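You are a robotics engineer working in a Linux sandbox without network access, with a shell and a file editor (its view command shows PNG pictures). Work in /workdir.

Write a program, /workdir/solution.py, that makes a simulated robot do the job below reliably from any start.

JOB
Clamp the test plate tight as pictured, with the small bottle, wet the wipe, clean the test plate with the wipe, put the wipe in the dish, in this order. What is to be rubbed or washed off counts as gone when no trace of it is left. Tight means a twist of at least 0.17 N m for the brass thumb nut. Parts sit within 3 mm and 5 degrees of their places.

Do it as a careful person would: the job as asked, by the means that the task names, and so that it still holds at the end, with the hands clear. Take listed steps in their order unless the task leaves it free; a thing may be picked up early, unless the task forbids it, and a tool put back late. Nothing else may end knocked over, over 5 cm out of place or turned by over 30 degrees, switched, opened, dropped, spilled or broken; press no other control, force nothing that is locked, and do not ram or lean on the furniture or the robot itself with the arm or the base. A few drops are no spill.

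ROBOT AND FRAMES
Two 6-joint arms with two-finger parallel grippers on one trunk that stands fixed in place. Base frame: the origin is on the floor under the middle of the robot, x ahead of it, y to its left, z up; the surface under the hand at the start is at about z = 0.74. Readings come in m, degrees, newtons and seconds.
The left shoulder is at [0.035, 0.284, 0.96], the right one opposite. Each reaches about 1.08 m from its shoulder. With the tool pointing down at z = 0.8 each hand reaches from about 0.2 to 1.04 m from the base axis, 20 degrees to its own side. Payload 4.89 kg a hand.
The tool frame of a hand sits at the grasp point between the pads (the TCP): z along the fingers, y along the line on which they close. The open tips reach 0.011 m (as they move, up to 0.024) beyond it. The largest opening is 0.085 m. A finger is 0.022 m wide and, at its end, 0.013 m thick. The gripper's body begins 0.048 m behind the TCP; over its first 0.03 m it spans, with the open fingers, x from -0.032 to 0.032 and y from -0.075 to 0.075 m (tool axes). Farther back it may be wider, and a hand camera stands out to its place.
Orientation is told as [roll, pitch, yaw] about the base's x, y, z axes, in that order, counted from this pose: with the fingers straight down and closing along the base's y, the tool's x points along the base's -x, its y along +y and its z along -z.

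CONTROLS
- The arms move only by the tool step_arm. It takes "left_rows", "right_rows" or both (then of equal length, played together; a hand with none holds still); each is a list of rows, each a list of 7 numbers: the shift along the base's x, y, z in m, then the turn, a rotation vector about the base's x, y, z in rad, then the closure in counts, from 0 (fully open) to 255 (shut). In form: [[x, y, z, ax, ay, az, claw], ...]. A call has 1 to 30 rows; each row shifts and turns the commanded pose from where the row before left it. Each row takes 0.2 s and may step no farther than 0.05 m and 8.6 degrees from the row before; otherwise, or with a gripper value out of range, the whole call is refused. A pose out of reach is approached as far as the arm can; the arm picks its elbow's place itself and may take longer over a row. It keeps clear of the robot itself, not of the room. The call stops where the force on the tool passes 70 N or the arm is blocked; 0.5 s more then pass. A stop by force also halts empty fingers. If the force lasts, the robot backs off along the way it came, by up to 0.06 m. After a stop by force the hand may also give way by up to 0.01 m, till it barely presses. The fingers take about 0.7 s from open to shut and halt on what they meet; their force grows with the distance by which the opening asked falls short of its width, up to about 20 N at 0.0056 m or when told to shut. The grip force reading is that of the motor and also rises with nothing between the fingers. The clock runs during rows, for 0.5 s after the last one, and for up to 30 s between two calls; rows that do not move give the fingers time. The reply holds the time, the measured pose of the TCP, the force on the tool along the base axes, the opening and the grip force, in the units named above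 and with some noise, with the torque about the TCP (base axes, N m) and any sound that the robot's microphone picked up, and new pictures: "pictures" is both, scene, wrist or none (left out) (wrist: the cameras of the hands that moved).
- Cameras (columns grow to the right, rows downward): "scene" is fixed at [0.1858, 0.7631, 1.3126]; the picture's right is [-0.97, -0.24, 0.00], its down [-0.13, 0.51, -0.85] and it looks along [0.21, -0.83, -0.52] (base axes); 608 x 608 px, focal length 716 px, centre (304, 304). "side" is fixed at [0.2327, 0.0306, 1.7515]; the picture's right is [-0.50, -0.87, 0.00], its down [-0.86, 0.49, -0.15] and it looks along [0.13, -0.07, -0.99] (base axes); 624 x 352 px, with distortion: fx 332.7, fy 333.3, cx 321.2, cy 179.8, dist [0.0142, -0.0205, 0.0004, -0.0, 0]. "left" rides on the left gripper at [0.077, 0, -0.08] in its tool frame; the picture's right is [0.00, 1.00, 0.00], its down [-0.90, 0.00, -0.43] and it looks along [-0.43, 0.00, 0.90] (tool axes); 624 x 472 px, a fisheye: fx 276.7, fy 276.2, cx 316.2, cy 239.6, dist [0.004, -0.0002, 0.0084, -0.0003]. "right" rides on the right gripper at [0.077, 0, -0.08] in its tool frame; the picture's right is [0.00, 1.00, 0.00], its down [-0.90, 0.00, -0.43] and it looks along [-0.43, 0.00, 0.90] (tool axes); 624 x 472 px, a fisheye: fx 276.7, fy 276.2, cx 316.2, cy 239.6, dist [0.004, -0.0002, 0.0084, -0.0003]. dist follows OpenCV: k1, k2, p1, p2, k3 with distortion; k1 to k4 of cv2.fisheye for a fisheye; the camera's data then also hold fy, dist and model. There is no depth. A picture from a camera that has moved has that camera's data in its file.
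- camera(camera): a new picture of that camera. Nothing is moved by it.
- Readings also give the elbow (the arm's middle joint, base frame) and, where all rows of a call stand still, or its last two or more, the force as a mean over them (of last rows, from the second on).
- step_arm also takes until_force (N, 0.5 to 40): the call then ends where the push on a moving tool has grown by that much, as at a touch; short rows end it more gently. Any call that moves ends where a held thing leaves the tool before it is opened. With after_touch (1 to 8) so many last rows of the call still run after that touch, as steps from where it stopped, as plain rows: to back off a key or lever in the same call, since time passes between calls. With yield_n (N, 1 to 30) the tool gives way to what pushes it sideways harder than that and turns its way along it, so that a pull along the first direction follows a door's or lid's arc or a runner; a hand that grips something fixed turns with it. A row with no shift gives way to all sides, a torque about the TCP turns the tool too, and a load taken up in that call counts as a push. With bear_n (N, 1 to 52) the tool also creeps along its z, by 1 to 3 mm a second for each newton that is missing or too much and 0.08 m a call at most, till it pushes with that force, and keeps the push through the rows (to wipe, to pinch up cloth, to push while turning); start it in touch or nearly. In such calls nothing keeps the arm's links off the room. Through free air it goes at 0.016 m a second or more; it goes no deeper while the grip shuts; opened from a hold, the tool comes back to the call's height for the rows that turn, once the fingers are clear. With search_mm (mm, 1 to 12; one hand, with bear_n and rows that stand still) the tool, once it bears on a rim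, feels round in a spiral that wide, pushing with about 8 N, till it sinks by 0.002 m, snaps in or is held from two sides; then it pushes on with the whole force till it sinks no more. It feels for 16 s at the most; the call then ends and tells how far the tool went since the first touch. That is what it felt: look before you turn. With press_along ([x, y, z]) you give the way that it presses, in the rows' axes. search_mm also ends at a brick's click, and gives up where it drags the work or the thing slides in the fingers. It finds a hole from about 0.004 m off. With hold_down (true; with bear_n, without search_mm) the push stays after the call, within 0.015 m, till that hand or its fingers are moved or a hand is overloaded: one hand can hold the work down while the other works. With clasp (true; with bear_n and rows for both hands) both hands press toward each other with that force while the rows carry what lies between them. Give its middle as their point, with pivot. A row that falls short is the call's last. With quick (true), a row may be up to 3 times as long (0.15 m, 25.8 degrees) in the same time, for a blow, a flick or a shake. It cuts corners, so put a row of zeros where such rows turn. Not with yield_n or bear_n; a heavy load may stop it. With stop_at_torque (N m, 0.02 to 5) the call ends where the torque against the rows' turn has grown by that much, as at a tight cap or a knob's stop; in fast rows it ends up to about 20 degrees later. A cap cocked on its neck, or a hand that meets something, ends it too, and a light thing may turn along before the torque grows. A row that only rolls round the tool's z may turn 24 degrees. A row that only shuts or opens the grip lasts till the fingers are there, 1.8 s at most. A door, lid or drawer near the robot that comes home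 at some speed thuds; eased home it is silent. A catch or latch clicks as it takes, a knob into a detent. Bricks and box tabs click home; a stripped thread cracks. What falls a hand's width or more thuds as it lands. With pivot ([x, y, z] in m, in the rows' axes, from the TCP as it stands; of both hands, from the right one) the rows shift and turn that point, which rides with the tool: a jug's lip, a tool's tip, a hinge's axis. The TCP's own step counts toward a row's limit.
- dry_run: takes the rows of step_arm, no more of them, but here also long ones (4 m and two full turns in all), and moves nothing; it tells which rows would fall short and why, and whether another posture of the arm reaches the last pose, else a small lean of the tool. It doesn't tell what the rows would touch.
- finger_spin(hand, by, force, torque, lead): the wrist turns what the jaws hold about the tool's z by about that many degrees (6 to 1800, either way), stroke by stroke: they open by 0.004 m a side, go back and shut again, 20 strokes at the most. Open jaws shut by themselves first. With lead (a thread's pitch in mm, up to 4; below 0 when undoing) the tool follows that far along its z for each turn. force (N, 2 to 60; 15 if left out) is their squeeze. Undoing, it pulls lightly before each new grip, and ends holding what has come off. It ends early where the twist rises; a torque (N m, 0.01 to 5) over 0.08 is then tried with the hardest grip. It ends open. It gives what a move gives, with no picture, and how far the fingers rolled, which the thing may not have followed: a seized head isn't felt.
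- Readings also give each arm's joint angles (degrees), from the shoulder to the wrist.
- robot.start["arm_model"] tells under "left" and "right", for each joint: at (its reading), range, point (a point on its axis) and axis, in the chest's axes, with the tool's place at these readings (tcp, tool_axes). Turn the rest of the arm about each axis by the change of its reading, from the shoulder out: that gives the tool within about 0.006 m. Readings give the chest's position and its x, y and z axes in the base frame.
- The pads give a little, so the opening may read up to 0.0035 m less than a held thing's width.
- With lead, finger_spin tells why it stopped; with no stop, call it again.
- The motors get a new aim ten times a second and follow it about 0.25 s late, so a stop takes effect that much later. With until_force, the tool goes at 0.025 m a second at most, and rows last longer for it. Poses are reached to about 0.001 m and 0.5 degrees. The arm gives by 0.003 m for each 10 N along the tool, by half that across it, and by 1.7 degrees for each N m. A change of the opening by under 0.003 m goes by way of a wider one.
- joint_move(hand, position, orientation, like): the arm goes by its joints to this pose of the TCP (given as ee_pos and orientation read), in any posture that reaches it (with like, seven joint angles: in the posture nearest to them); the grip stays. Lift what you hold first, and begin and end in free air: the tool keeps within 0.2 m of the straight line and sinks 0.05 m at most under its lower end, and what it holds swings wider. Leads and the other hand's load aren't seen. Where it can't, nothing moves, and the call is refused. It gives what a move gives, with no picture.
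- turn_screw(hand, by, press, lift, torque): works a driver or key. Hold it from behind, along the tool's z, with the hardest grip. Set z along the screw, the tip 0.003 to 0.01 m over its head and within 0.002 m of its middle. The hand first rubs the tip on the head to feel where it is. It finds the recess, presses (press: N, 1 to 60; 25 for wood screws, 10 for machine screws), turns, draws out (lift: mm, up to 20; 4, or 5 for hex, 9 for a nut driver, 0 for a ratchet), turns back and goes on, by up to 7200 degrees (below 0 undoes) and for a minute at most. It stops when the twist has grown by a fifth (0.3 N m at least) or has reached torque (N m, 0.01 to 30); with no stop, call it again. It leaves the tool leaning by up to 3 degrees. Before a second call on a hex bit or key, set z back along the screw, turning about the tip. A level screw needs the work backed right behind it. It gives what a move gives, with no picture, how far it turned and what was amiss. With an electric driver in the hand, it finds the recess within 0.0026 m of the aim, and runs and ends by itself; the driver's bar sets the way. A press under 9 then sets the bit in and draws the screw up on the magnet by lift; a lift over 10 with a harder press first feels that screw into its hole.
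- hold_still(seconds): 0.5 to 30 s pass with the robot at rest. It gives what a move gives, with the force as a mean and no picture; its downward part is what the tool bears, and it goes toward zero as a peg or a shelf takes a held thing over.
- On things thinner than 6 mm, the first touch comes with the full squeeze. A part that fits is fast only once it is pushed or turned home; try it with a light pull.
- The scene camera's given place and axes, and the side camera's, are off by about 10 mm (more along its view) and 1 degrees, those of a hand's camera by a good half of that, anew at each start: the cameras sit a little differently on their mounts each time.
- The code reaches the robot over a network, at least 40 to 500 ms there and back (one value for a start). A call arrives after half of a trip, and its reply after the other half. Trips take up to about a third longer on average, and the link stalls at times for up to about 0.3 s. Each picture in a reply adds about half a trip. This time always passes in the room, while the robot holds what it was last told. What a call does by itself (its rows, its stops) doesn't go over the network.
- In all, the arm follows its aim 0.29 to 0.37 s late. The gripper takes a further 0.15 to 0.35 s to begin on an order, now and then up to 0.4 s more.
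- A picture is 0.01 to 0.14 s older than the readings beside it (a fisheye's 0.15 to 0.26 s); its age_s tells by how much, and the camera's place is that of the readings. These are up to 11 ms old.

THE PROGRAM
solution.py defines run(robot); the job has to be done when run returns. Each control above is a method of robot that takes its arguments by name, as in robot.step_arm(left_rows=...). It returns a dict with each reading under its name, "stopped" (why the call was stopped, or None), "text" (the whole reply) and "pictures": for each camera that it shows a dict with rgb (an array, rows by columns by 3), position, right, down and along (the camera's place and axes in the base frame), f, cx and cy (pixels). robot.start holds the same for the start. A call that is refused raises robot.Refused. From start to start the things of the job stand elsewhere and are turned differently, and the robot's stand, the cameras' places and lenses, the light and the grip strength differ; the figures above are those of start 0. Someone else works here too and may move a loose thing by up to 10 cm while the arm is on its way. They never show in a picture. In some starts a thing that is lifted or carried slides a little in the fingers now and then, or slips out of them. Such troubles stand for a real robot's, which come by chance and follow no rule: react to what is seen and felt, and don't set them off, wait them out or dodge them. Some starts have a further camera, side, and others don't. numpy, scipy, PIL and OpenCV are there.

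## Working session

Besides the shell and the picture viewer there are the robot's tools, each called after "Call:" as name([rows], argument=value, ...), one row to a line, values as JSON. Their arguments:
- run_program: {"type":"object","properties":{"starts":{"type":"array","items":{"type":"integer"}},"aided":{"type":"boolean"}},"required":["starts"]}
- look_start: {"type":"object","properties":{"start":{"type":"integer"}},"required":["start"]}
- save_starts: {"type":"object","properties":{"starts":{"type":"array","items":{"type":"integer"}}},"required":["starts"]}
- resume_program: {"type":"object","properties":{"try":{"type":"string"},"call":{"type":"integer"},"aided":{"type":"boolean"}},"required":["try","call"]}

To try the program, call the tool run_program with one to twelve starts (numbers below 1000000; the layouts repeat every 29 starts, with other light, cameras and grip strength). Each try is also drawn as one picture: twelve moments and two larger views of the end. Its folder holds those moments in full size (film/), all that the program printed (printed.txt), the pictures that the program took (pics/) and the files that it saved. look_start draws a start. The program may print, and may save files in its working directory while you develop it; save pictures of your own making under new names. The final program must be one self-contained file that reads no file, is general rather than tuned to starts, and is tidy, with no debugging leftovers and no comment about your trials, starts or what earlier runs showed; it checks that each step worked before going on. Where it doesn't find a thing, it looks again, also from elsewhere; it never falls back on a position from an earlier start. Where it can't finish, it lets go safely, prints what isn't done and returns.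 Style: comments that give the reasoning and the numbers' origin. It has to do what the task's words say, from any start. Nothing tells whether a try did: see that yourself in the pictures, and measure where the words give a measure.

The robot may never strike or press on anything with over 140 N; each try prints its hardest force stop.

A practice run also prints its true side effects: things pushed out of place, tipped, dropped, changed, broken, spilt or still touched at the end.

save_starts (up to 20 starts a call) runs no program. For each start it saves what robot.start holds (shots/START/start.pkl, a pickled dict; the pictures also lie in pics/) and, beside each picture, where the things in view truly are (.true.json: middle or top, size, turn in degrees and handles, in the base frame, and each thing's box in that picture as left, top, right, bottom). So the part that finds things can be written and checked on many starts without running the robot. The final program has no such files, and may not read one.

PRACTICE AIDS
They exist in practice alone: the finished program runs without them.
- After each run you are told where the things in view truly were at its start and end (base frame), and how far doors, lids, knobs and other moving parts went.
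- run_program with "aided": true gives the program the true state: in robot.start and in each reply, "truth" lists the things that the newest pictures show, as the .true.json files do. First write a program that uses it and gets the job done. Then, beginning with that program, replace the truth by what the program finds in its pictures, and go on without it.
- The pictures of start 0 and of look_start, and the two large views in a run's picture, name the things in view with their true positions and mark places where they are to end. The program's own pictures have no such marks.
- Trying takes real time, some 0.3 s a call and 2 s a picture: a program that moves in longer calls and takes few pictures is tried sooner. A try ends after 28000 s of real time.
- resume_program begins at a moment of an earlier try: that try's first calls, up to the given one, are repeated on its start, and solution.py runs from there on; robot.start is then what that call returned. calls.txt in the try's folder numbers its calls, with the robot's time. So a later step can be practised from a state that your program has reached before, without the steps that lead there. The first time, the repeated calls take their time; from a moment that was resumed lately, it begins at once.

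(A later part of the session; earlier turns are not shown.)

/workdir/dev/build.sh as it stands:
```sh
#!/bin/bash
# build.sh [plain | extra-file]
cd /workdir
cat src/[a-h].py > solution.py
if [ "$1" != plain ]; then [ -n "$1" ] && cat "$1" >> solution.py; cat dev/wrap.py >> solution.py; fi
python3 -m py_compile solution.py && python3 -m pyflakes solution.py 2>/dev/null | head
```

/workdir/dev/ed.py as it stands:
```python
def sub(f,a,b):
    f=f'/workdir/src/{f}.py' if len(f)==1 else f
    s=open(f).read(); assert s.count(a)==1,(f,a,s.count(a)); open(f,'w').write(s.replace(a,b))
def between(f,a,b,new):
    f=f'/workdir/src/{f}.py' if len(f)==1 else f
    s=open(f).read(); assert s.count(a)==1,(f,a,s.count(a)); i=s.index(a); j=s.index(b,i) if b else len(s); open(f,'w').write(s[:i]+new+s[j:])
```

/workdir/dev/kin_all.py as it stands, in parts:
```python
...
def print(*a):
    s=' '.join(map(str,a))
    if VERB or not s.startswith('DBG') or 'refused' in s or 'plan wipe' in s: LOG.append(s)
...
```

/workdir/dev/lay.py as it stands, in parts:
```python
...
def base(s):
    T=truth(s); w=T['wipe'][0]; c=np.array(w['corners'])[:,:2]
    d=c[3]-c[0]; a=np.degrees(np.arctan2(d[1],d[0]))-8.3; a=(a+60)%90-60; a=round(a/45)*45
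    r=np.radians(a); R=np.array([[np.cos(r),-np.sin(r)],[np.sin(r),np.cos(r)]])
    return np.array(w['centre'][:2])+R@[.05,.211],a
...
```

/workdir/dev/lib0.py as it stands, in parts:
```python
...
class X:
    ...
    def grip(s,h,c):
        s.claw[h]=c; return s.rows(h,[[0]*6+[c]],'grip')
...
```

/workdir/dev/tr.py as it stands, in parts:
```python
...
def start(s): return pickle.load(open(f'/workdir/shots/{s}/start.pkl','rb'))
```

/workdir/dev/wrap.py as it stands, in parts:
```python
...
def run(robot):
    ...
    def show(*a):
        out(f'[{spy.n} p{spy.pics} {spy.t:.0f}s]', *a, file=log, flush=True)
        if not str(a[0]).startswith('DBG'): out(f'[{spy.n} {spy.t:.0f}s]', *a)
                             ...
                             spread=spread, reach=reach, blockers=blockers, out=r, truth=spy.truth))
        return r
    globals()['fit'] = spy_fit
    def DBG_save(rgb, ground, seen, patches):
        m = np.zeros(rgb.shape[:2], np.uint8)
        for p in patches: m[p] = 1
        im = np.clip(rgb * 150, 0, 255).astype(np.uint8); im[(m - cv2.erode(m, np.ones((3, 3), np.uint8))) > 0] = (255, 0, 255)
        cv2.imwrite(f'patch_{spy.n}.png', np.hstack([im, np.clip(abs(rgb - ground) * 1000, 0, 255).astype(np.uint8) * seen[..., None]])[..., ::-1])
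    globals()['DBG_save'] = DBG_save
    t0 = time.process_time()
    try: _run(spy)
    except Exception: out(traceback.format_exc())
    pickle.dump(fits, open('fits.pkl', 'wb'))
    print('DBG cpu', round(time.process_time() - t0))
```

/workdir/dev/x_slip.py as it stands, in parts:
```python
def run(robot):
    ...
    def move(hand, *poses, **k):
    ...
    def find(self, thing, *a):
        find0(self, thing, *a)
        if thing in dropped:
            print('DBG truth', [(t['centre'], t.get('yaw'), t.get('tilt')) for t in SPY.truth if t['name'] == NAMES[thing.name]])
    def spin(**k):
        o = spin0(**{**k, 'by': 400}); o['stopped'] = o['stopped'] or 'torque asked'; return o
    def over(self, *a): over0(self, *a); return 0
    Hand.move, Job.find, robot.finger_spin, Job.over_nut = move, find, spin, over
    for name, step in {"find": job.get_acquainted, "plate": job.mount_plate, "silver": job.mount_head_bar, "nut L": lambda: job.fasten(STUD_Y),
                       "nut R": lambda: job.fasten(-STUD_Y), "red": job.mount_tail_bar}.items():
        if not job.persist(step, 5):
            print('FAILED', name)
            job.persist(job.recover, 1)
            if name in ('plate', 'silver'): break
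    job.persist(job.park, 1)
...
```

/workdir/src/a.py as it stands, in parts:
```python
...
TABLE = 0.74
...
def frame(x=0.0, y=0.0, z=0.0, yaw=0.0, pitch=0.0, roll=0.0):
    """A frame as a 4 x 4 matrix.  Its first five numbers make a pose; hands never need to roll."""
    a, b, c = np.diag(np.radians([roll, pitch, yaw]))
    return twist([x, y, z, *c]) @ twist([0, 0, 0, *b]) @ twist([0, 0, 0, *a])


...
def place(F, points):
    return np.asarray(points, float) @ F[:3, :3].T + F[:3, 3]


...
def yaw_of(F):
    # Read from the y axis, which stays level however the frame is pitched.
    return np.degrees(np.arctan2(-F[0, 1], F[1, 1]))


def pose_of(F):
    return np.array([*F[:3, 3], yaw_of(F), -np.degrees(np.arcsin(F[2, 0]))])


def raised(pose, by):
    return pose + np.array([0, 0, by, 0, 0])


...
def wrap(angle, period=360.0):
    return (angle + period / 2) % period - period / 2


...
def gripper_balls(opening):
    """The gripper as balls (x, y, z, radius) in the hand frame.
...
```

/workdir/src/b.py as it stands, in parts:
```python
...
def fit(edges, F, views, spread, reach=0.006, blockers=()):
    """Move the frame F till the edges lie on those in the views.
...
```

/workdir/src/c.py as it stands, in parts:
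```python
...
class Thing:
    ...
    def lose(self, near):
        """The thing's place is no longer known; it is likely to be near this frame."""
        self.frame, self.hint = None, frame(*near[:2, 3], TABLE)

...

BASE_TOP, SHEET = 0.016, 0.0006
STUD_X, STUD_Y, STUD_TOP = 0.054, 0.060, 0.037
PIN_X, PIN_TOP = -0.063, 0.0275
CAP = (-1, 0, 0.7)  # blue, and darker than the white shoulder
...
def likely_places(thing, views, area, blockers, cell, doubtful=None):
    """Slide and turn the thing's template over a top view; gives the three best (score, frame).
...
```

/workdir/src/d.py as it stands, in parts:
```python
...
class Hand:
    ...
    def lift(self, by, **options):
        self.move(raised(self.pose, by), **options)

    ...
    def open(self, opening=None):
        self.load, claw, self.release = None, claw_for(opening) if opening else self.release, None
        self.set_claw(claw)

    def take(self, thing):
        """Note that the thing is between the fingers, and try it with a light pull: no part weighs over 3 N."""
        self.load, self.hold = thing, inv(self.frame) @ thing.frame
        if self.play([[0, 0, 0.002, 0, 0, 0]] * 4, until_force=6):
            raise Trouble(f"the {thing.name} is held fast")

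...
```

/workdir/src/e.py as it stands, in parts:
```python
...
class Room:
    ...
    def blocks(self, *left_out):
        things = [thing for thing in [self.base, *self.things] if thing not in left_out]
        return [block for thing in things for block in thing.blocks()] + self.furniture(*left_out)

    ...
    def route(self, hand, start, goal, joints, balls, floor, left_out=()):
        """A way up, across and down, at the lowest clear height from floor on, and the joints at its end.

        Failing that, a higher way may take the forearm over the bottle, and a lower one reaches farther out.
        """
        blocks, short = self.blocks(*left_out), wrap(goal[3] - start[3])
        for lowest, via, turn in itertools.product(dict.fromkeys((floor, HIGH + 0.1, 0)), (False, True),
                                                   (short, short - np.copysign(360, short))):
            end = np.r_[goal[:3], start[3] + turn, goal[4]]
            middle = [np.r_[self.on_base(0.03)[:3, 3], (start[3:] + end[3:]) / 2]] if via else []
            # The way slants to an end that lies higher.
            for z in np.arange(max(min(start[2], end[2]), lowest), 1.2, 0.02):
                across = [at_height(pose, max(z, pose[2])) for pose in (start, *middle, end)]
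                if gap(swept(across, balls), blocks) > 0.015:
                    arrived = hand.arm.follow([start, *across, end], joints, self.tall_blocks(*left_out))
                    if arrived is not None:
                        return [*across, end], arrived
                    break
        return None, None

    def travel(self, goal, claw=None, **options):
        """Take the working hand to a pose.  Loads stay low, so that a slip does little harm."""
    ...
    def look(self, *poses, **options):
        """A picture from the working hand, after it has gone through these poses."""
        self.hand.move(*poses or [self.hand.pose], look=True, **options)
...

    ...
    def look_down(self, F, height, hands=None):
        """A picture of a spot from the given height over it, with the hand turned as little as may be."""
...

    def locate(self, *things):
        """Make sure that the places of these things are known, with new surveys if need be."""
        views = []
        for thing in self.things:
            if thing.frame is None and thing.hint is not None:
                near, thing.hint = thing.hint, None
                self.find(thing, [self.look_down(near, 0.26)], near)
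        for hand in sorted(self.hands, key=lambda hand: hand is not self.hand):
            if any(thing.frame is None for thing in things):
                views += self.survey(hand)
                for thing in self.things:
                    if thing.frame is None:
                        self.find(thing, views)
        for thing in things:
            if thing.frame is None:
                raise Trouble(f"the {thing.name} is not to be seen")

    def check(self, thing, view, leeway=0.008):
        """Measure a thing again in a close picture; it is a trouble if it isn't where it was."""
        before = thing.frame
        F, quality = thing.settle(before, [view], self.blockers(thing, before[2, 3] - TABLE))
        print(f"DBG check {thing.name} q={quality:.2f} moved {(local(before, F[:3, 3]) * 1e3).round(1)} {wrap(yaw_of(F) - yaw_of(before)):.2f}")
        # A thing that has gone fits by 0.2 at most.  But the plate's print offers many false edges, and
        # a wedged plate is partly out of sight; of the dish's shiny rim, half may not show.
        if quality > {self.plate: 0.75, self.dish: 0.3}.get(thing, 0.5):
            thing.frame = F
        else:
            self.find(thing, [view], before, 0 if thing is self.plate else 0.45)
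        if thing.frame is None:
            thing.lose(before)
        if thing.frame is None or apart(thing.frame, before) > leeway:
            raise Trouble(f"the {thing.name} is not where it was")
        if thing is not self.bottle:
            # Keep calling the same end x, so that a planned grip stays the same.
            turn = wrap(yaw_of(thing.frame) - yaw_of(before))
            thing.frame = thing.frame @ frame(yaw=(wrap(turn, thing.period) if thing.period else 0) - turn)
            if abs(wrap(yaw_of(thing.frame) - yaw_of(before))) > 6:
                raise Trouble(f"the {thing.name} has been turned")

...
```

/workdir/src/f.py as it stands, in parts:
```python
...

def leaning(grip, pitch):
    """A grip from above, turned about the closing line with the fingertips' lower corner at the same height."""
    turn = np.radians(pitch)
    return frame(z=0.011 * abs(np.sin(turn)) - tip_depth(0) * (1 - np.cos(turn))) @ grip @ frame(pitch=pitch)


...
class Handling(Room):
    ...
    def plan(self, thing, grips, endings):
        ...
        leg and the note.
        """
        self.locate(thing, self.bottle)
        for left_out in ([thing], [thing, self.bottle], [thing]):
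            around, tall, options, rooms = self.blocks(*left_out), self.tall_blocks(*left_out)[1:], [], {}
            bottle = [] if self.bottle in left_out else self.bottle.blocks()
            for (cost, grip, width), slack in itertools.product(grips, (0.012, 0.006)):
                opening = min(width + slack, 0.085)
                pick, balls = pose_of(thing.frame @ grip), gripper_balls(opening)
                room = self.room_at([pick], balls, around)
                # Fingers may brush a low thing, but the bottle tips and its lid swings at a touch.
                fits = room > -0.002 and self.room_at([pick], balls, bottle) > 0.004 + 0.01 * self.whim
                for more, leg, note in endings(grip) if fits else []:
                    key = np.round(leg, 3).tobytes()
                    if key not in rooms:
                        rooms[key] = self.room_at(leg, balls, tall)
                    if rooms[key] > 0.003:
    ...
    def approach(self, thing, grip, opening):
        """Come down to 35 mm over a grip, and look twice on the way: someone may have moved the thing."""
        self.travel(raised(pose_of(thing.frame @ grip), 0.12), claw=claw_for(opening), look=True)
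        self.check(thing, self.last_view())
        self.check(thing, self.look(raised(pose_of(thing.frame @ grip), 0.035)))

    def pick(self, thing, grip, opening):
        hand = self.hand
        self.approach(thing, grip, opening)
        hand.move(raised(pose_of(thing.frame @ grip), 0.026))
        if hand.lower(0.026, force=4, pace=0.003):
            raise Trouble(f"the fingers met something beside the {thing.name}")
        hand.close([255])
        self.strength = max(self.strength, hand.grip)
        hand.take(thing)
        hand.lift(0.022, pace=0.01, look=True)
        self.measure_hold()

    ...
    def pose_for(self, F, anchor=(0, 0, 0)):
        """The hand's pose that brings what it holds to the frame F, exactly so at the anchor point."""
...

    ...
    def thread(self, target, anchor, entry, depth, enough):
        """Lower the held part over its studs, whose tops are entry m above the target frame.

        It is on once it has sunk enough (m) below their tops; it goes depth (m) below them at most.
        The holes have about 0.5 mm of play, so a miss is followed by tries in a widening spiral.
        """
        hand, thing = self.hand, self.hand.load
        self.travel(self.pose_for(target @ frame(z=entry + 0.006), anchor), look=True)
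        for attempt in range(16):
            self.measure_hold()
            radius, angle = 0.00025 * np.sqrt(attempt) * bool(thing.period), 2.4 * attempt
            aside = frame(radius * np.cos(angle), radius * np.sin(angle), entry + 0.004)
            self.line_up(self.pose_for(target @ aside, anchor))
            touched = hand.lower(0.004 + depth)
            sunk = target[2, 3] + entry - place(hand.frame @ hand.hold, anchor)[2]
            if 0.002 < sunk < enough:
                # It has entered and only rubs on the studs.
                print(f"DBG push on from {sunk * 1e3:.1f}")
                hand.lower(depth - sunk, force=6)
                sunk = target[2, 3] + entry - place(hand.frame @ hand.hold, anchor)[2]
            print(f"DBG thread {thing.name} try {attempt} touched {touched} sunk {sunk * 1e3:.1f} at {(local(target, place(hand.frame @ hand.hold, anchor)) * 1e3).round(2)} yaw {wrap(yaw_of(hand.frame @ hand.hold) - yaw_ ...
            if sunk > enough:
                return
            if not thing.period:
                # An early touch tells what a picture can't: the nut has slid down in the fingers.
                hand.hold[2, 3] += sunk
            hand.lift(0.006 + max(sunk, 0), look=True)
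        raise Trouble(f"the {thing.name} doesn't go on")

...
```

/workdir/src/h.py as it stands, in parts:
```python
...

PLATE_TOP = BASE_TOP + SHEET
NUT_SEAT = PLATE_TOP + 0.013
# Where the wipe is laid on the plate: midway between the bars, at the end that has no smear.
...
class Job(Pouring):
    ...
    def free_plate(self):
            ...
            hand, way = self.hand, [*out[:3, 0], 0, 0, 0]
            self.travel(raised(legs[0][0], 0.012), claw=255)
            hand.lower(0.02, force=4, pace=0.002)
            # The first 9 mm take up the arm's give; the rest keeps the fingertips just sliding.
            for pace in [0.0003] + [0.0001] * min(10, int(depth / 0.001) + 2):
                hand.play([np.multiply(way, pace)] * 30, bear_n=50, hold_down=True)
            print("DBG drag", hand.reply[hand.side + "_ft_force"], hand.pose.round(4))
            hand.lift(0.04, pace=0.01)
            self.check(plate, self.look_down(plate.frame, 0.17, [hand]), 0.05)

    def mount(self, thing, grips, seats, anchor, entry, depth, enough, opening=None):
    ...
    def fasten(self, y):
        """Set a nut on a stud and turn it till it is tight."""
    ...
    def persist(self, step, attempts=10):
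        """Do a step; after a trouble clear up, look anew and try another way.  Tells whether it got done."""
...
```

```bash
cd /workdir; python3 - <<'E'
exec(open('/workdir/dev/ed.py').read())
sub('c','self.frame, self.hint = None, frame(*near[:2, 3], TABLE)','self.frame, self.hint = None, frame(*near[:2, 3], TABLE, yaw_of(near))')
sub('e','''    def locate(self, *things):''','''    def find_leaning(self, thing, near):
        """Search near a frame for a long part that may have dropped and lean on something; that takes three views."""
        views = [self.look_down(near @ frame(yaw=turn) @ frame(0.06), 0.2) for turn in (0, 120, 240)]
        DBG_views(thing, near, views, self)
        self.find(thing, views, near)
        blockers, results = self.bottle.blocks(), [(0.6, thing.frame)]
        for level in (0, 0.008, PLATE_TOP, 0.026, 0.034):
            area = near @ frame(z=level), (-0.2, 0.2), (-0.2, 0.2)
            for _, F in [(0, area[0]), *likely_places(thing, views, area, blockers, 0.004)[:2]]:
                for some, reach in ((views[:1], 0.008), (views, 0.008), (views, 0.003)):
                    F, quality = fit(thing.edges, F, some, [0.01, 0.01, 0.005, 0.1, 0.1, 0.1], reach, blockers)
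                results.append((quality, F))
        quality, thing.frame = max(results, key=lambda result: result[0])
        print(f"DBG leaning {thing.name} q={quality:.2f}", None if thing.frame is None else (pose_of(thing.frame).round(4), np.degrees(np.arccos(thing.frame[2, 2])).round(1)))

    def locate(self, *things):''')
sub('e','''                self.find(thing, [self.look_down(near, 0.26)], near)
''','''                if thing in (self.plate, self.head_bar, self.tail_bar):
                    self.find_leaning(thing, near)
                else:
                    self.find(thing, [self.look_down(near, 0.26)], near)
''')
sub('e','def check(self, thing, view, leeway=0.008):','def check(self, thing, view, leeway=0.008, least=0.55):')
sub('e','self.find(thing, [view], before, 0 if thing is self.plate else 0.45)','self.find(thing, [view], before, least)')
sub('e','''        # A thing that has gone fits by 0.2 at most.  But the plate's print offers many false edges, and
        # a wedged plate is partly out of sight; of the dish's shiny rim, half may not show.
''','''        # A thing that has gone fits by 0.2 at most.  But the plate's print offers many false edges,
        # and of the dish's shiny rim half may not show.
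''')
sub('h','''            self.check(plate, self.look_down(plate.frame, 0.17, [hand]), 0.05)
''','''            # Partly out of sight, the plate matches poorly.
            self.check(plate, self.look_down(plate.frame, 0.17, [hand]), 0.05, least=0)
''')
sub('h','''PLATE_TOP = BASE_TOP + SHEET
''','')
sub('c','''BASE_TOP, SHEET = 0.016, 0.0006
''','''BASE_TOP, SHEET = 0.016, 0.0006
PLATE_TOP = BASE_TOP + SHEET
''')
sub('e','np.arange(max(min(start[2], end[2]), lowest), 1.2, 0.02)','np.arange(max(min(start[2], end[2]), lowest), 1.2, 0.01)')
# grips on things that lean
sub('f','''def leaning(grip, pitch):''','''def grip_pose(thing, grip):
    """The hand's pose for a grip.  It doesn't roll with a thing that leans, but its fingertips are in their place."""
    pose, tips = pose_of(thing.frame @ grip), [0, 0, -0.02]
    pose[:3] += place(thing.frame @ grip, tips) - place(frame(*pose), tips)
    return pose


def leaning(grip, pitch):''')
sub('f','pick, balls = pose_of(thing.frame @ grip), gripper_balls(opening)','pick, balls = grip_pose(thing, grip), gripper_balls(opening)')
sub('f','self.travel(raised(pose_of(thing.frame @ grip), 0.12)','self.travel(raised(grip_pose(thing, grip), 0.12)')
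sub('f','self.look(raised(pose_of(thing.frame @ grip), 0.035))','self.look(raised(grip_pose(thing, grip), 0.035))')
sub('f','hand.move(raised(pose_of(thing.frame @ grip), 0.026))','hand.move(raised(grip_pose(thing, grip), 0.026))')
sub('f','''        hand.take(thing)
        hand.lift(0.022''','''        thing.frame = frame(*grip_pose(thing, grip)) @ inv(grip)  # the pads have squared it up
        hand.take(thing)
        hand.lift(0.022''')
sub('f','''self.travel(self.pose_for(target @ frame(z=entry + 0.006), anchor), look=True)''','''self.travel(self.pose_for(target @ frame(z=entry + 0.006), anchor), pace=0.025, look=True)''')
sub('/workdir/dev/wrap.py','''    globals()['DBG_save'] = DBG_save
''','''    globals()['DBG_save'] = DBG_save
    def DBG_views(thing, near, views, job):
        V = [({k: (x.astype(np.uint8) if k == 'rgb' else x) for k, x in v.__dict__.items() if k != 'hand'}, v.hand.mount, v.hand.bias) for v in views]
        pickle.dump(dict(name=thing.name, near=near, views=V, frames=[t.frame for t in job.things], base=job.base.frame, truth=spy.truth), open(f'views_{spy.n}.pkl', 'wb'))
    globals()['DBG_views'] = DBG_views
''')
sub('/workdir/dev/x_slip.py','job.persist(step, 5)','job.persist(step, 3)')
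sub('/workdir/dev/x_slip.py',"if name in ('plate', 'silver'): break","if name in ('plate',): break")
sub('/workdir/dev/x_slip.py',"""        find0(self, thing, *a)
""","""        find0(self, thing, *a)
        if thing in job.nuts and thing in dropped: DBG_views(thing, a[1] if len(a) > 1 else None, a[0], job)
""")
sub('/workdir/dev/x_slip.py',"""{"find": job.get_acquainted, "plate": job.mount_plate, "silver": job.mount_head_bar, "nut L": lambda: job.fasten(STUD_Y),
                       "nut R": lambda: job.fasten(-STUD_Y), "red": job.mount_tail_bar}""","""{"find": job.get_acquainted, "plate": job.mount_plate, "silver": job.mount_head_bar, "red": job.mount_tail_bar}""")
E
dev/build.sh dev/x_slip.py
```

```text
(no output)
```

Call:
run_program(starts=[1,2,6,8,13,14,19,27], aided=true)

```text
start 1: the program ran to its end; ended at 433 s after 165 calls; force stops 0; side effects: none; picture: runs/059_start1/film.png
truly, at the start (base frame, m): test plate middle [0.402, 0.211, 0.749], turned -93.0 degrees; head clamp bar middle [0.563, 0.244, 0.746], turned 109.0 degrees; tail clamp bar middle [0.699, 0.198, 0.747], turned -91.0 degrees; brass thumb nut middle [0.695, -0.011, 0.747], turned 131.0 degrees; brass thumb nut middle [0.471, -0.256, 0.747], turned -116.0 degrees; small bottle middle [0.545, -0.263, 0.813], turned 15.0 degrees; wipe middle [0.402, -0.26, 0.743]; waste top [0.655, -0.15, 0.744], turned -90.0 degrees; small bottle flip lid middle [0.537, -0.233, 0.902], turned to 130.0 degrees (shut 0.0, open 140.0); small bottle cap middle [0.545, -0.263, 0.88], turned 15.0 degrees; dish middle [0.655, -0.15, 0.751], turned -90.0 degrees; leaflet middle [0.837, -0.074, 0.873], turned -88.0 degrees; keeper cap middle [0.502, 0.59, 0.874],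 turned -90.0 degrees; scrap tray middle [0.502, 0.455, 0.757], turned -90.0 degrees; leaflet middle [0.791, 0.695, 0.873], turned -90.0 degrees; gum pipe middle [0.502, 0.695, 0.853], turned -90.0 degrees
truly, at the end (base frame, m): test plate middle [0.452, -0.051, 0.765], turned -90.0 degrees; head clamp bar middle [0.519, -0.035, 0.768], turned 90.0 degrees; tail clamp bar middle [0.389, -0.05, 0.764], turned -90.0 degrees; brass thumb nut middle [0.695, -0.011, 0.747], turned 131.0 degrees; brass thumb nut middle [0.471, -0.256, 0.747], turned -116.0 degrees; small bottle middle [0.545, -0.263, 0.813], turned 15.0 degrees; wipe middle [0.402, -0.26, 0.743]; waste top [0.655, -0.15, 0.744], turned -90.0 degrees; keeper cap middle [0.502, 0.59, 0.874], turned -90.0 degrees; gum pipe middle [0.502, 0.695, 0.853], turned -90.0 degrees; steel roller middle [0.502, 0.695, 0.819], turned -90.0 degrees; keeper cap middle [0.502, 0.8, 0.874], turned -90.0 degrees; new blue roller middle [0.502, 0.695, 0.786], turned -90.0 degrees; small bottle cap middle [0.545, -0.263, 0.88], turned 15.0 degrees; scrap tray middle [0.502, 0.455, 0.757], turned -90.0 degrees; small bottle flip lid middle [0.537, -0.233, 0.902], turned to 130.0 degrees (shut 0.0, open 140.0)
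truly, parts that move: small bottle flip lid turns from 0 (shut) to 140 (open) degrees: 130 at the start, 130 to 130 on the way, 130 at the end
[46 121s] Trouble: LET GO plate at row 5/14 [-0.027  0.143  0.059]
[85 227s] Trouble: LET GO silver bar at row 13/15 [ 0.054 -0.001  0.042]
[115 301s] Trouble: the silver bar is not to be seen
[136 351s] Trouble: the silver bar is not to be seen
[136 351s] FAILED silver
[146 379s] Trouble: LET GO red bar at row 20/20 [-0.064 -0.001  0.035]

start 2: the program ran to its end; ended at 452 s after 162 calls; force stops 0; side effects: none; picture: runs/059_start2/film.png
truly, at the start (base frame, m): test plate middle [0.327, 0.215, 0.749], turned -93.0 degrees; head clamp bar middle [0.445, 0.253, 0.746], turned -86.0 degrees; tail clamp bar middle [0.516, 0.194, 0.747], turned -91.0 degrees; brass thumb nut middle [0.465, 0.036, 0.747], turned 29.0 degrees; brass thumb nut middle [0.593, 0.202, 0.747], turned 107.0 degrees; small bottle middle [0.557, 0.005, 0.813], turned 102.0 degrees; wipe middle [0.302, -0.26, 0.743]; waste top [0.544, -0.171, 0.744], turned -100.0 degrees; small bottle flip lid middle [0.527, -0.001, 0.902], turned to 130.0 degrees (shut 0.0, open 140.0); small bottle cap middle [0.557, 0.005, 0.88], turned 102.0 degrees; leaflet middle [0.733, -0.031, 0.873], turned -87.0 degrees; dish middle [0.544, -0.171, 0.751], turned -100.0 degrees; keeper cap middle [0.402, 0.59, 0.874], turned -90.0 degrees; scrap tray middle [0.402, 0.455, 0.757], turned -90.0 degrees; gum pipe middle [0.402, 0.695, 0.853], turned -90.0 degrees; leaflet middle [0.691, 0.695, 0.873], turned -90.0 degrees
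truly, at the end (base frame, m): test plate middle [0.353, -0.049, 0.765], turned -90.0 degrees; head clamp bar middle [0.435, 0.132, 0.751], turned -46.0 degrees; tail clamp bar middle [0.289, -0.05, 0.764], turned -90.0 degrees; brass thumb nut middle [0.465, 0.036, 0.747], turned 29.0 degrees; brass thumb nut middle [0.593, 0.202, 0.747], turned 107.0 degrees; small bottle middle [0.557, 0.005, 0.813], turned 102.0 degrees; wipe middle [0.302, -0.26, 0.743]; waste top [0.544, -0.171, 0.744], turned -100.0 degrees; keeper cap middle [0.402, 0.59, 0.874], turned -90.0 degrees; gum pipe middle [0.402, 0.695, 0.853], turned -90.0 degrees; steel roller middle [0.402, 0.695, 0.819], turned -90.0 degrees; keeper cap middle [0.402, 0.8, 0.874], turned -90.0 degrees; new blue roller middle [0.402, 0.695, 0.786], turned -90.0 degrees; scrap tray middle [0.402, 0.455, 0.757], turned -90.0 degrees
truly, parts that move: small bottle flip lid turns from 0 (shut) to 140 (open) degrees: 130 at the start, 130 to 130 on the way, 130 at the end
[46 118s] Trouble: LET GO plate at row 11/14 [-0.001 -0.     0.06 ]
[83 219s] Trouble: LET GO silver bar at row 7/16 [0.072 0.14  0.058]
[94 252s] Trouble: the silver bar is not where it was
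[113 315s] Trouble: the silver bar is not where it was
[113 315s] FAILED silver
[130 370s] Trouble: LET GO red bar at row 29/43 [-0.014  0.038  0.19 ]

start 6: the program ran to its end; ended at 502 s after 177 calls; force stops 0; side effects: none; picture: runs/059_start6/film.png
truly, at the start (base frame, m): test plate middle [0.42, 0.206, 0.749], turned 14.0 degrees; head clamp bar middle [0.568, 0.241, 0.746], turned -88.0 degrees; tail clamp bar middle [0.612, 0.219, 0.747], turned -92.0 degrees; brass thumb nut middle [0.686, 0.29, 0.747], turned 119.0 degrees; brass thumb nut middle [0.677, 0.07, 0.747], turned -146.0 degrees; small bottle middle [0.532, -0.277, 0.813], turned -37.0 degrees; wipe middle [0.402, -0.26, 0.743]; waste top [0.628, -0.156, 0.744], turned -93.0 degrees; small bottle flip lid middle [0.55, -0.252, 0.902], turned to 130.0 degrees (shut 0.0, open 140.0); small bottle cap middle [0.532, -0.277, 0.88], turned -37.0 degrees; dish middle [0.628, -0.156, 0.751], turned -93.0 degrees; scrap tray middle [0.502, 0.455, 0.757], turned -90.0 degrees; keeper cap middle [0.502, 0.59, 0.874], turned -90.0 degrees; leaflet middle [0.819, -0.002, 0.873], turned -87.0 degrees; leaflet middle [0.791, 0.695, 0.873], turned -90.0 degrees; gum pipe middle [0.502, 0.695, 0.853], turned -90.0 degrees
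truly, at the end (base frame, m): test plate middle [0.452, -0.049, 0.765], turned -90.0 degrees; head clamp bar middle [0.518, -0.049, 0.768], turned -90.0 degrees; tail clamp bar middle [0.389, -0.05, 0.764], turned -90.0 degrees; brass thumb nut middle [0.686, 0.29, 0.747], turned 119.0 degrees; brass thumb nut middle [0.677, 0.07, 0.747], turned -146.0 degrees; small bottle middle [0.532, -0.277, 0.813], turned -37.0 degrees; wipe middle [0.402, -0.26, 0.743]; waste top [0.628, -0.156, 0.744], turned -93.0 degrees; keeper cap middle [0.502, 0.59, 0.874], turned -90.0 degrees; gum pipe middle [0.502, 0.695, 0.853], turned -90.0 degrees; steel roller middle [0.502, 0.695, 0.819], turned -90.0 degrees; keeper cap middle [0.502, 0.8, 0.874], turned -90.0 degrees; new blue roller middle [0.502, 0.695, 0.786], turned -90.0 degrees; small bottle cap middle [0.532, -0.277, 0.88], turned -37.0 degrees; small bottle flip lid middle [0.55, -0.252, 0.902], turned to 130.0 degrees (shut 0.0, open 140.0); scrap tray middle [0.502, 0.455, 0.757], turned -90.0 degrees
truly, parts that move: small bottle flip lid turns from 0 (shut) to 140 (open) degrees: 130 at the start, 130 to 130 on the way, 130 at the end
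[46 121s] Trouble: LET GO plate at row 2/20 [-0.035  0.215  0.058]
[82 226s] Trouble: LET GO silver bar at row 15/15 [ 0.055 -0.001  0.042]
[112 303s] Trouble: the silver bar is not to be seen
[124 341s] Trouble: the silver bar is not where it was
[124 341s] FAILED silver
[142 392s] Trouble: LET GO red bar at row 15/18 [-0.062 -0.001  0.047]
[160 442s] Trouble: the red bar is not where it was

start 8: the program ran to its end; ended at 439 s after 177 calls; force stops 0; side effects: none; picture: runs/059_start8/film.png
truly, at the start (base frame, m): test plate middle [0.362, 0.123, 0.749], turned -93.0 degrees; head clamp bar middle [0.496, 0.165, 0.746], turned -81.0 degrees; tail clamp bar middle [0.551, 0.107, 0.747], turned -92.0 degrees; brass thumb nut middle [0.582, -0.079, 0.747], turned -151.0 degrees; brass thumb nut middle [0.603, 0.028, 0.747], turned 152.0 degrees; small bottle middle [0.438, -0.395, 0.813], turned 94.0 degrees; wipe middle [0.352, -0.36, 0.743]; waste top [0.602, -0.223, 0.744], turned -88.0 degrees; small bottle cap middle [0.438, -0.395, 0.88], turned 94.0 degrees; small bottle flip lid middle [0.407, -0.398, 0.902], turned to 130.0 degrees (shut 0.0, open 140.0); leaflet middle [0.786, -0.054, 0.873], turned -93.0 degrees; dish middle [0.602, -0.223, 0.751], turned -88.0 degrees; scrap tray middle [0.452, 0.355, 0.757], turned -90.0 degrees; light switch rocker middle [0.946, -0.52, 1.143], turned to 7.0 degrees (shut -7.0, open 7.0); keeper cap middle [0.452, 0.49, 0.874], turned -90.0 degrees
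truly, at the end (base frame, m): test plate middle [0.403, -0.15, 0.765], turned -90.0 degrees; head clamp bar middle [0.456, -0.15, 0.763], turned -90.0 degrees; tail clamp bar middle [0.339, -0.15, 0.764], turned -90.0 degrees; brass thumb nut middle [0.582, -0.079, 0.747], turned -151.0 degrees; brass thumb nut middle [0.603, 0.028, 0.747], turned 152.0 degrees; small bottle middle [0.438, -0.395, 0.813], turned 94.0 degrees; wipe middle [0.352, -0.36, 0.743]; waste top [0.602, -0.223, 0.744], turned -88.0 degrees; keeper cap middle [0.452, 0.49, 0.874], turned -90.0 degrees; small bottle flip lid middle [0.407, -0.398, 0.902], turned to 130.0 degrees (shut 0.0, open 140.0); gum pipe middle [0.452, 0.595, 0.853], turned -90.0 degrees; small bottle cap middle [0.438, -0.395, 0.88], turned 94.0 degrees; keeper cap middle [0.452, 0.7, 0.874], turned -90.0 degrees; steel roller middle [0.452, 0.595, 0.819], turned -90.0 degrees; new blue roller middle [0.452, 0.595, 0.786], turned -90.0 degrees
truly, parts that move: small bottle flip lid turns from 0 (shut) to 140 (open) degrees: 130 at the start, 130 to 130 on the way, 130 at the end; light switch rocker turns from -7 (shut) to 7 (open) degrees: 7 at the start, 7 to 7 on the way, 7 at the end
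[46 119s] Trouble: LET GO plate at row 5/14 [-0.021  0.15   0.059]
[83 220s] Trouble: LET GO silver bar at row 5/16 [0.078 0.193 0.059]
[128 320s] Trouble: LET GO red bar at row 14/18 [-0.065  0.001  0.06 ]

start 13: the program ran to its end; ended at 393 s after 137 calls; force stops 0; side effects: none; picture: runs/059_start13/film.png
truly, at the start (base frame, m): test plate middle [0.437, 0.221, 0.749], turned -91.0 degrees; head clamp bar middle [0.555, 0.261, 0.746], turned -97.0 degrees; tail clamp bar middle [0.644, 0.185, 0.747], turned -72.0 degrees; brass thumb nut middle [0.641, 0.039, 0.747], turned 179.0 degrees; brass thumb nut middle [0.584, -0.053, 0.747], turned -96.0 degrees; small bottle middle [0.586, -0.286, 0.813], turned -124.0 degrees; wipe middle [0.402, -0.26, 0.743]; waste top [0.626, -0.164, 0.744], turned -96.0 degrees; small bottle flip lid middle [0.612, -0.303, 0.902], turned to 130.0 degrees (shut 0.0, open 140.0); small bottle cap middle [0.586, -0.286, 0.88], turned -124.0 degrees; dish middle [0.626, -0.164, 0.751], turned -96.0 degrees; keeper cap middle [0.502, 0.59, 0.874], turned -90.0 degrees; scrap tray middle [0.502, 0.455, 0.757], turned -90.0 degrees; leaflet middle [0.84, 0.085, 0.873], turned -87.0 degrees; light switch rocker middle [0.996, -0.42, 1.143], turned to 7.0 degrees (shut -7.0, open 7.0); gum pipe middle [0.502, 0.695, 0.853], turned -90.0 degrees
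truly, at the end (base frame, m): test plate middle [0.453, -0.049, 0.765], turned -90.0 degrees; head clamp bar middle [0.512, -0.049, 0.776], turned -85.0 degrees; tail clamp bar middle [0.389, -0.05, 0.764], turned -90.0 degrees; brass thumb nut middle [0.641, 0.039, 0.747], turned 179.0 degrees; brass thumb nut middle [0.584, -0.053, 0.747], turned -96.0 degrees; small bottle middle [0.586, -0.286, 0.813], turned -124.0 degrees; wipe middle [0.402, -0.26, 0.743]; waste top [0.626, -0.164, 0.744], turned -96.0 degrees; keeper cap middle [0.502, 0.59, 0.874], turned -90.0 degrees; gum pipe middle [0.502, 0.695, 0.853], turned -90.0 degrees; steel roller middle [0.502, 0.695, 0.819], turned -90.0 degrees; new blue roller middle [0.502, 0.695, 0.786], turned -90.0 degrees; small bottle flip lid middle [0.612, -0.303, 0.902], turned to 130.0 degrees (shut 0.0, open 140.0); small bottle cap middle [0.586, -0.286, 0.88], turned -124.0 degrees; scrap tray middle [0.502, 0.455, 0.757], turned -90.0 degrees
truly, parts that move: small bottle flip lid turns from 0 (shut) to 140 (open) degrees: 130 at the start, 130 to 130 on the way, 130 at the end; light switch rocker turns from -7 (shut) to 7 (open) degrees: 7 at the start, 7 to 7 on the way, 7 at the end
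[46 125s] Trouble: LET GO plate at row 7/14 [-0.005  0.098  0.058]
[82 229s] Trouble: LET GO silver bar at row 16/16 [0.055 0.001 0.041]
[98 272s] Trouble: the silver bar is held fast
[99 274s] Trouble: stopped in row 3 (left hand): the held thing left the tool; the commanded pose is now the measured one
[99 274s] FAILED silver
[118 329s] Trouble: LET GO red bar at row 18/19 [-0.064 -0.001  0.033]

start 14: the program ran to its end; ended at 457 s after 152 calls; force stops 0; side effects: none; picture: runs/059_start14/film.png
truly, at the start (base frame, m): test plate middle [0.744, 0.244, 0.749], turned -138.0 degrees; head clamp bar middle [0.858, 0.16, 0.746], turned -128.0 degrees; tail clamp bar middle [0.833, 0.054, 0.747], turned -134.0 degrees; brass thumb nut middle [0.793, -0.097, 0.747], turned 56.0 degrees; brass thumb nut middle [0.703, -0.088, 0.747], turned 37.0 degrees; small bottle middle [0.591, -0.315, 0.813], turned 123.0 degrees; wipe middle [0.383, -0.115, 0.743]; waste top [0.647, -0.205, 0.744], turned -126.0 degrees; small bottle flip lid middle [0.565, -0.332, 0.902], turned to 130.0 degrees (shut 0.0, open 140.0); small bottle cap middle [0.591, -0.315, 0.88], turned 123.0 degrees; dish middle [0.647, -0.205, 0.751], turned -126.0 degrees; leaflet middle [0.929, -0.201, 0.873], turned -130.0 degrees; keeper cap middle [1.055, 0.416, 0.874], turned -135.0 degrees; scrap tray middle [0.96, 0.32, 0.757], turned -135.0 degrees
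truly, at the end (base frame, m): test plate middle [0.567, -0.002, 0.765], turned -135.0 degrees; head clamp bar middle [0.605, -0.04, 0.763], turned 45.0 degrees; tail clamp bar middle [0.523, 0.043, 0.764], turned -135.0 degrees; brass thumb nut middle [0.793, -0.097, 0.747], turned 56.0 degrees; brass thumb nut middle [0.703, -0.088, 0.747], turned 37.0 degrees; small bottle middle [0.591, -0.315, 0.813], turned 123.0 degrees; wipe middle [0.383, -0.115, 0.743]; waste top [0.647, -0.205, 0.744], turned -126.0 degrees; small bottle flip lid middle [0.565, -0.332, 0.902], turned to 130.0 degrees (shut 0.0, open 140.0); small bottle cap middle [0.591, -0.315, 0.88], turned 123.0 degrees
truly, parts that move: small bottle flip lid turns from 0 (shut) to 140 (open) degrees: 130 at the start, 130 to 130 on the way, 130 at the end
[46 139s] Trouble: LET GO plate at row 6/15 [-0.024  0.15   0.06 ]
[89 276s] Trouble: LET GO silver bar at row 2/16 [0.084 0.27  0.059]
[133 394s] Trouble: LET GO red bar at row 17/17 [-0.063  0.     0.034]

start 19: the program ran to its end; ended at 459 s after 172 calls; force stops 0; side effects: none; picture: runs/059_start19/film.png
truly, at the start (base frame, m): test plate middle [0.401, 0.243, 0.749], turned -94.0 degrees; head clamp bar middle [0.553, 0.217, 0.746], turned -95.0 degrees; tail clamp bar middle [0.677, 0.124, 0.747], turned -100.0 degrees; brass thumb nut middle [0.638, 0.329, 0.747], turned 178.0 degrees; brass thumb nut middle [0.601, 0.057, 0.747], turned 167.0 degrees; small bottle middle [0.489, -0.292, 0.813], turned -50.0 degrees; wipe middle [0.402, -0.26, 0.743]; waste top [0.63, -0.206, 0.744], turned 67.0 degrees; small bottle flip lid middle [0.513, -0.273, 0.902], turned to 130.0 degrees (shut 0.0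, open 140.0); small bottle cap middle [0.489, -0.292, 0.88], turned -50.0 degrees; scrap tray middle [0.502, 0.455, 0.757], turned -90.0 degrees; keeper cap middle [0.502, 0.59, 0.874], turned -90.0 degrees; dish middle [0.63, -0.206, 0.751], turned 67.0 degrees; gum pipe middle [0.502, 0.695, 0.853], turned -90.0 degrees; leaflet middle [0.839, 0.006, 0.873], turned -85.0 degrees; steel roller middle [0.502, 0.695, 0.819], turned -90.0 degrees
truly, at the end (base frame, m): test plate middle [0.452, -0.05, 0.765], turned -90.0 degrees; head clamp bar middle [0.505, -0.051, 0.763], turned -90.0 degrees; tail clamp bar middle [0.389, -0.056, 0.777], turned -90.0 degrees; brass thumb nut middle [0.638, 0.329, 0.747], turned 178.0 degrees; brass thumb nut middle [0.601, 0.057, 0.747], turned 167.0 degrees; small bottle middle [0.489, -0.292, 0.813], turned -50.0 degrees; wipe middle [0.402, -0.26, 0.743]; waste top [0.63, -0.206, 0.744], turned 67.0 degrees; keeper cap middle [0.502, 0.59, 0.874], turned -90.0 degrees; gum pipe middle [0.502, 0.695, 0.853], turned -90.0 degrees; steel roller middle [0.502, 0.695, 0.819], turned -90.0 degrees; small bottle cap middle [0.489, -0.292, 0.88], turned -50.0 degrees; keeper cap middle [0.502, 0.8, 0.874], turned -90.0 degrees; small bottle flip lid middle [0.513, -0.273, 0.902], turned to 130.0 degrees (shut 0.0, open 140.0); new blue roller middle [0.502, 0.695, 0.786], turned -90.0 degrees; scrap tray middle [0.502, 0.455, 0.757], turned -90.0 degrees
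truly, parts that move: small bottle flip lid turns from 0 (shut) to 140 (open) degrees: 130 at the start, 130 to 130 on the way, 130 at the end
[46 122s] Trouble: LET GO plate at row 5/15 [-0.029  0.172  0.059]
[85 229s] Trouble: LET GO silver bar at row 4/14 [0.083 0.171 0.059]
[127 324s] Trouble: LET GO red bar at row 9/18 [0.041 0.062 0.059]
[160 403s] Trouble: the red bar doesn't go down
[170 447s] Trouble: the red bar is not where it was
[170 447s] FAILED red

start 27: the program ran to its end; ended at 436 s after 171 calls; force stops 0; side effects: none; picture: runs/059_start27/film.png
truly, at the start (base frame, m): test plate middle [0.623, 0.221, 0.749], turned 98.0 degrees; head clamp bar middle [0.761, 0.265, 0.746], turned -93.0 degrees; tail clamp bar middle [0.834, 0.186, 0.747], turned -101.0 degrees; brass thumb nut middle [0.8, 0.006, 0.747], turned -165.0 degrees; brass thumb nut middle [0.645, -0.324, 0.747], turned 47.0 degrees; small bottle middle [0.771, -0.318, 0.813], turned 76.0 degrees; wipe middle [0.602, -0.26, 0.743]; waste top [0.812, -0.196, 0.744], turned -100.0 degrees; small bottle flip lid middle [0.741, -0.311, 0.902], turned to 130.0 degrees (shut 0.0, open 140.0); small bottle cap middle [0.771, -0.318, 0.88], turned 76.0 degrees; dish middle [0.812, -0.196, 0.751], turned -100.0 degrees; scrap tray middle [0.702, 0.455, 0.757], turned -90.0 degrees; keeper cap middle [0.702, 0.59, 0.874], turned -90.0 degrees
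truly, at the end (base frame, m): test plate middle [0.653, -0.05, 0.765], turned -90.0 degrees; head clamp bar middle [0.706, -0.051, 0.763], turned -90.0 degrees; tail clamp bar middle [0.589, -0.05, 0.764], turned 90.0 degrees; brass thumb nut middle [0.827, 0.007, 0.747], turned -151.0 degrees; brass thumb nut middle [0.645, -0.324, 0.747], turned 47.0 degrees; small bottle middle [0.771, -0.318, 0.813], turned 76.0 degrees; wipe middle [0.602, -0.26, 0.743]; waste top [0.812, -0.196, 0.744], turned -100.0 degrees; keeper cap middle [0.702, 0.59, 0.874], turned -90.0 degrees
truly, parts that move: small bottle flip lid turns from 0 (shut) to 140 (open) degrees: 130 at the start, 130 to 130 on the way, 130 at the end
[39 104s] Trouble: the plate is not where it was
[50 140s] Trouble: LET GO plate at row 16/31 [-0.041  0.205  0.059]
[94 263s] Trouble: LET GO silver bar at row 13/16 [ 0.053 -0.001  0.06 ]
[134 348s] Trouble: LET GO red bar at row 3/18 [0.131 0.185 0.06 ]
```

```bash
cd /workdir && wc -l src/*.py && cat dev/build.sh && cat dev/wrap.py && ls runs | tail -30
```

```text
   143 src/a.py
   201 src/b.py
   250 src/c.py
   219 src/d.py
   346 src/e.py
   192 src/f.py
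   193 src/g.py
   454 src/h.py
  1998 total
#!/bin/bash
# build.sh [plain | extra-file]
cd /workdir
cat src/[a-h].py > solution.py
if [ "$1" != plain ]; then [ -n "$1" ] && cat "$1" >> solution.py; cat dev/wrap.py >> solution.py; fi
python3 -m py_compile solution.py && python3 -m pyflakes solution.py 2>/dev/null | head


# ======== practice wrapper (not part of the final program)
_run = run
def run(robot):
    import pickle, builtins, time, traceback, sys
    np.set_printoptions(suppress=True)
    class Spy:
        Refused = robot.Refused
        def __init__(s): s.start = robot.start; s.n = 0; s.t = 0; s.pics = 0; s.truth = []
        def __getattr__(s, name):
            def call(**k):
                s.n += 1; o = getattr(robot, name)(**k); s.t = o.get('time', s.t)
                if o.get('pictures'): s.pics += len(o['pictures']); s.truth = o.get('truth', [])
                if o.get('heard'): print('DBG heard', o['heard'])
                if o.get('stopped') and 'as much as' not in o['stopped'] and name == 'step_arm': print('DBG stopped', o['stopped'])
                return o
            return call
    spy = Spy(); globals()['SPY'] = spy; out = builtins.print; log = open('dbg.txt', 'w')
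    def show(*a):
        out(f'[{spy.n} p{spy.pics} {spy.t:.0f}s]', *a, file=log, flush=True)
        if not str(a[0]).startswith('DBG'): out(f'[{spy.n} {spy.t:.0f}s]', *a)
    globals()['print'] = show
    fits = []; real_fit = fit
    def spy_fit(edges, F, views, spread, reach=0.006, blockers=()):
        r = real_fit(edges, F, views, spread, reach, blockers)
        if len(views) == 1:
            v = views[0]; d = {k: x for k, x in v.__dict__.items() if k not in ('hand', 'rgb')}
            fits.append(dict(by=sys._getframe(1).f_code.co_name, call=spy.n, pic=spy.pics, edges=edges, F=F, view=d, mount=v.hand.mount, bias=v.hand.bias, side=v.hand.side,
                             spread=spread, reach=reach, blockers=blockers, out=r, truth=spy.truth))
        return r
    globals()['fit'] = spy_fit
    def DBG_save(rgb, ground, seen, patches):
        m = np.zeros(rgb.shape[:2], np.uint8)
        for p in patches: m[p] = 1
        im = np.clip(rgb * 150, 0, 255).astype(np.uint8); im[(m - cv2.erode(m, np.ones((3, 3), np.uint8))) > 0] = (255, 0, 255)
        cv2.imwrite(f'patch_{spy.n}.png', np.hstack([im, np.clip(abs(rgb - ground) * 1000, 0, 255).astype(np.uint8) * seen[..., None]])[..., ::-1])
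    globals()['DBG_save'] = DBG_save
    def DBG_views(thing, near, views, job):
        V = [({k: (x.astype(np.uint8) if k == 'rgb' else x) for k, x in v.__dict__.items() if k != 'hand'}, v.hand.mount, v.hand.bias) for v in views]
        pickle.dump(dict(name=thing.name, near=near, views=V, frames=[t.frame for t in job.things], base=job.base.frame, truth=spy.truth), open(f'views_{spy.n}.pkl', 'wb'))
    globals()['DBG_views'] = DBG_views
    t0 = time.process_time()
    try: _run(spy)
    except Exception: out(traceback.format_exc())
    pickle.dump(fits, open('fits.pkl', 'wb'))
    print('DBG cpu', round(time.process_time() - t0))
057_start59
057_start64
057_start66
057_start68
057_start75
057_start76
057_start77
057_start78
057_start81
057_start83
057_start85
057_start86
058_start1
058_start10
058_start13
058_start14
058_start19
058_start2
058_start22
058_start27
058_start6
058_start8
059_start1
059_start13
059_start14
059_start19
059_start2
059_start27
059_start6
059_start8
```

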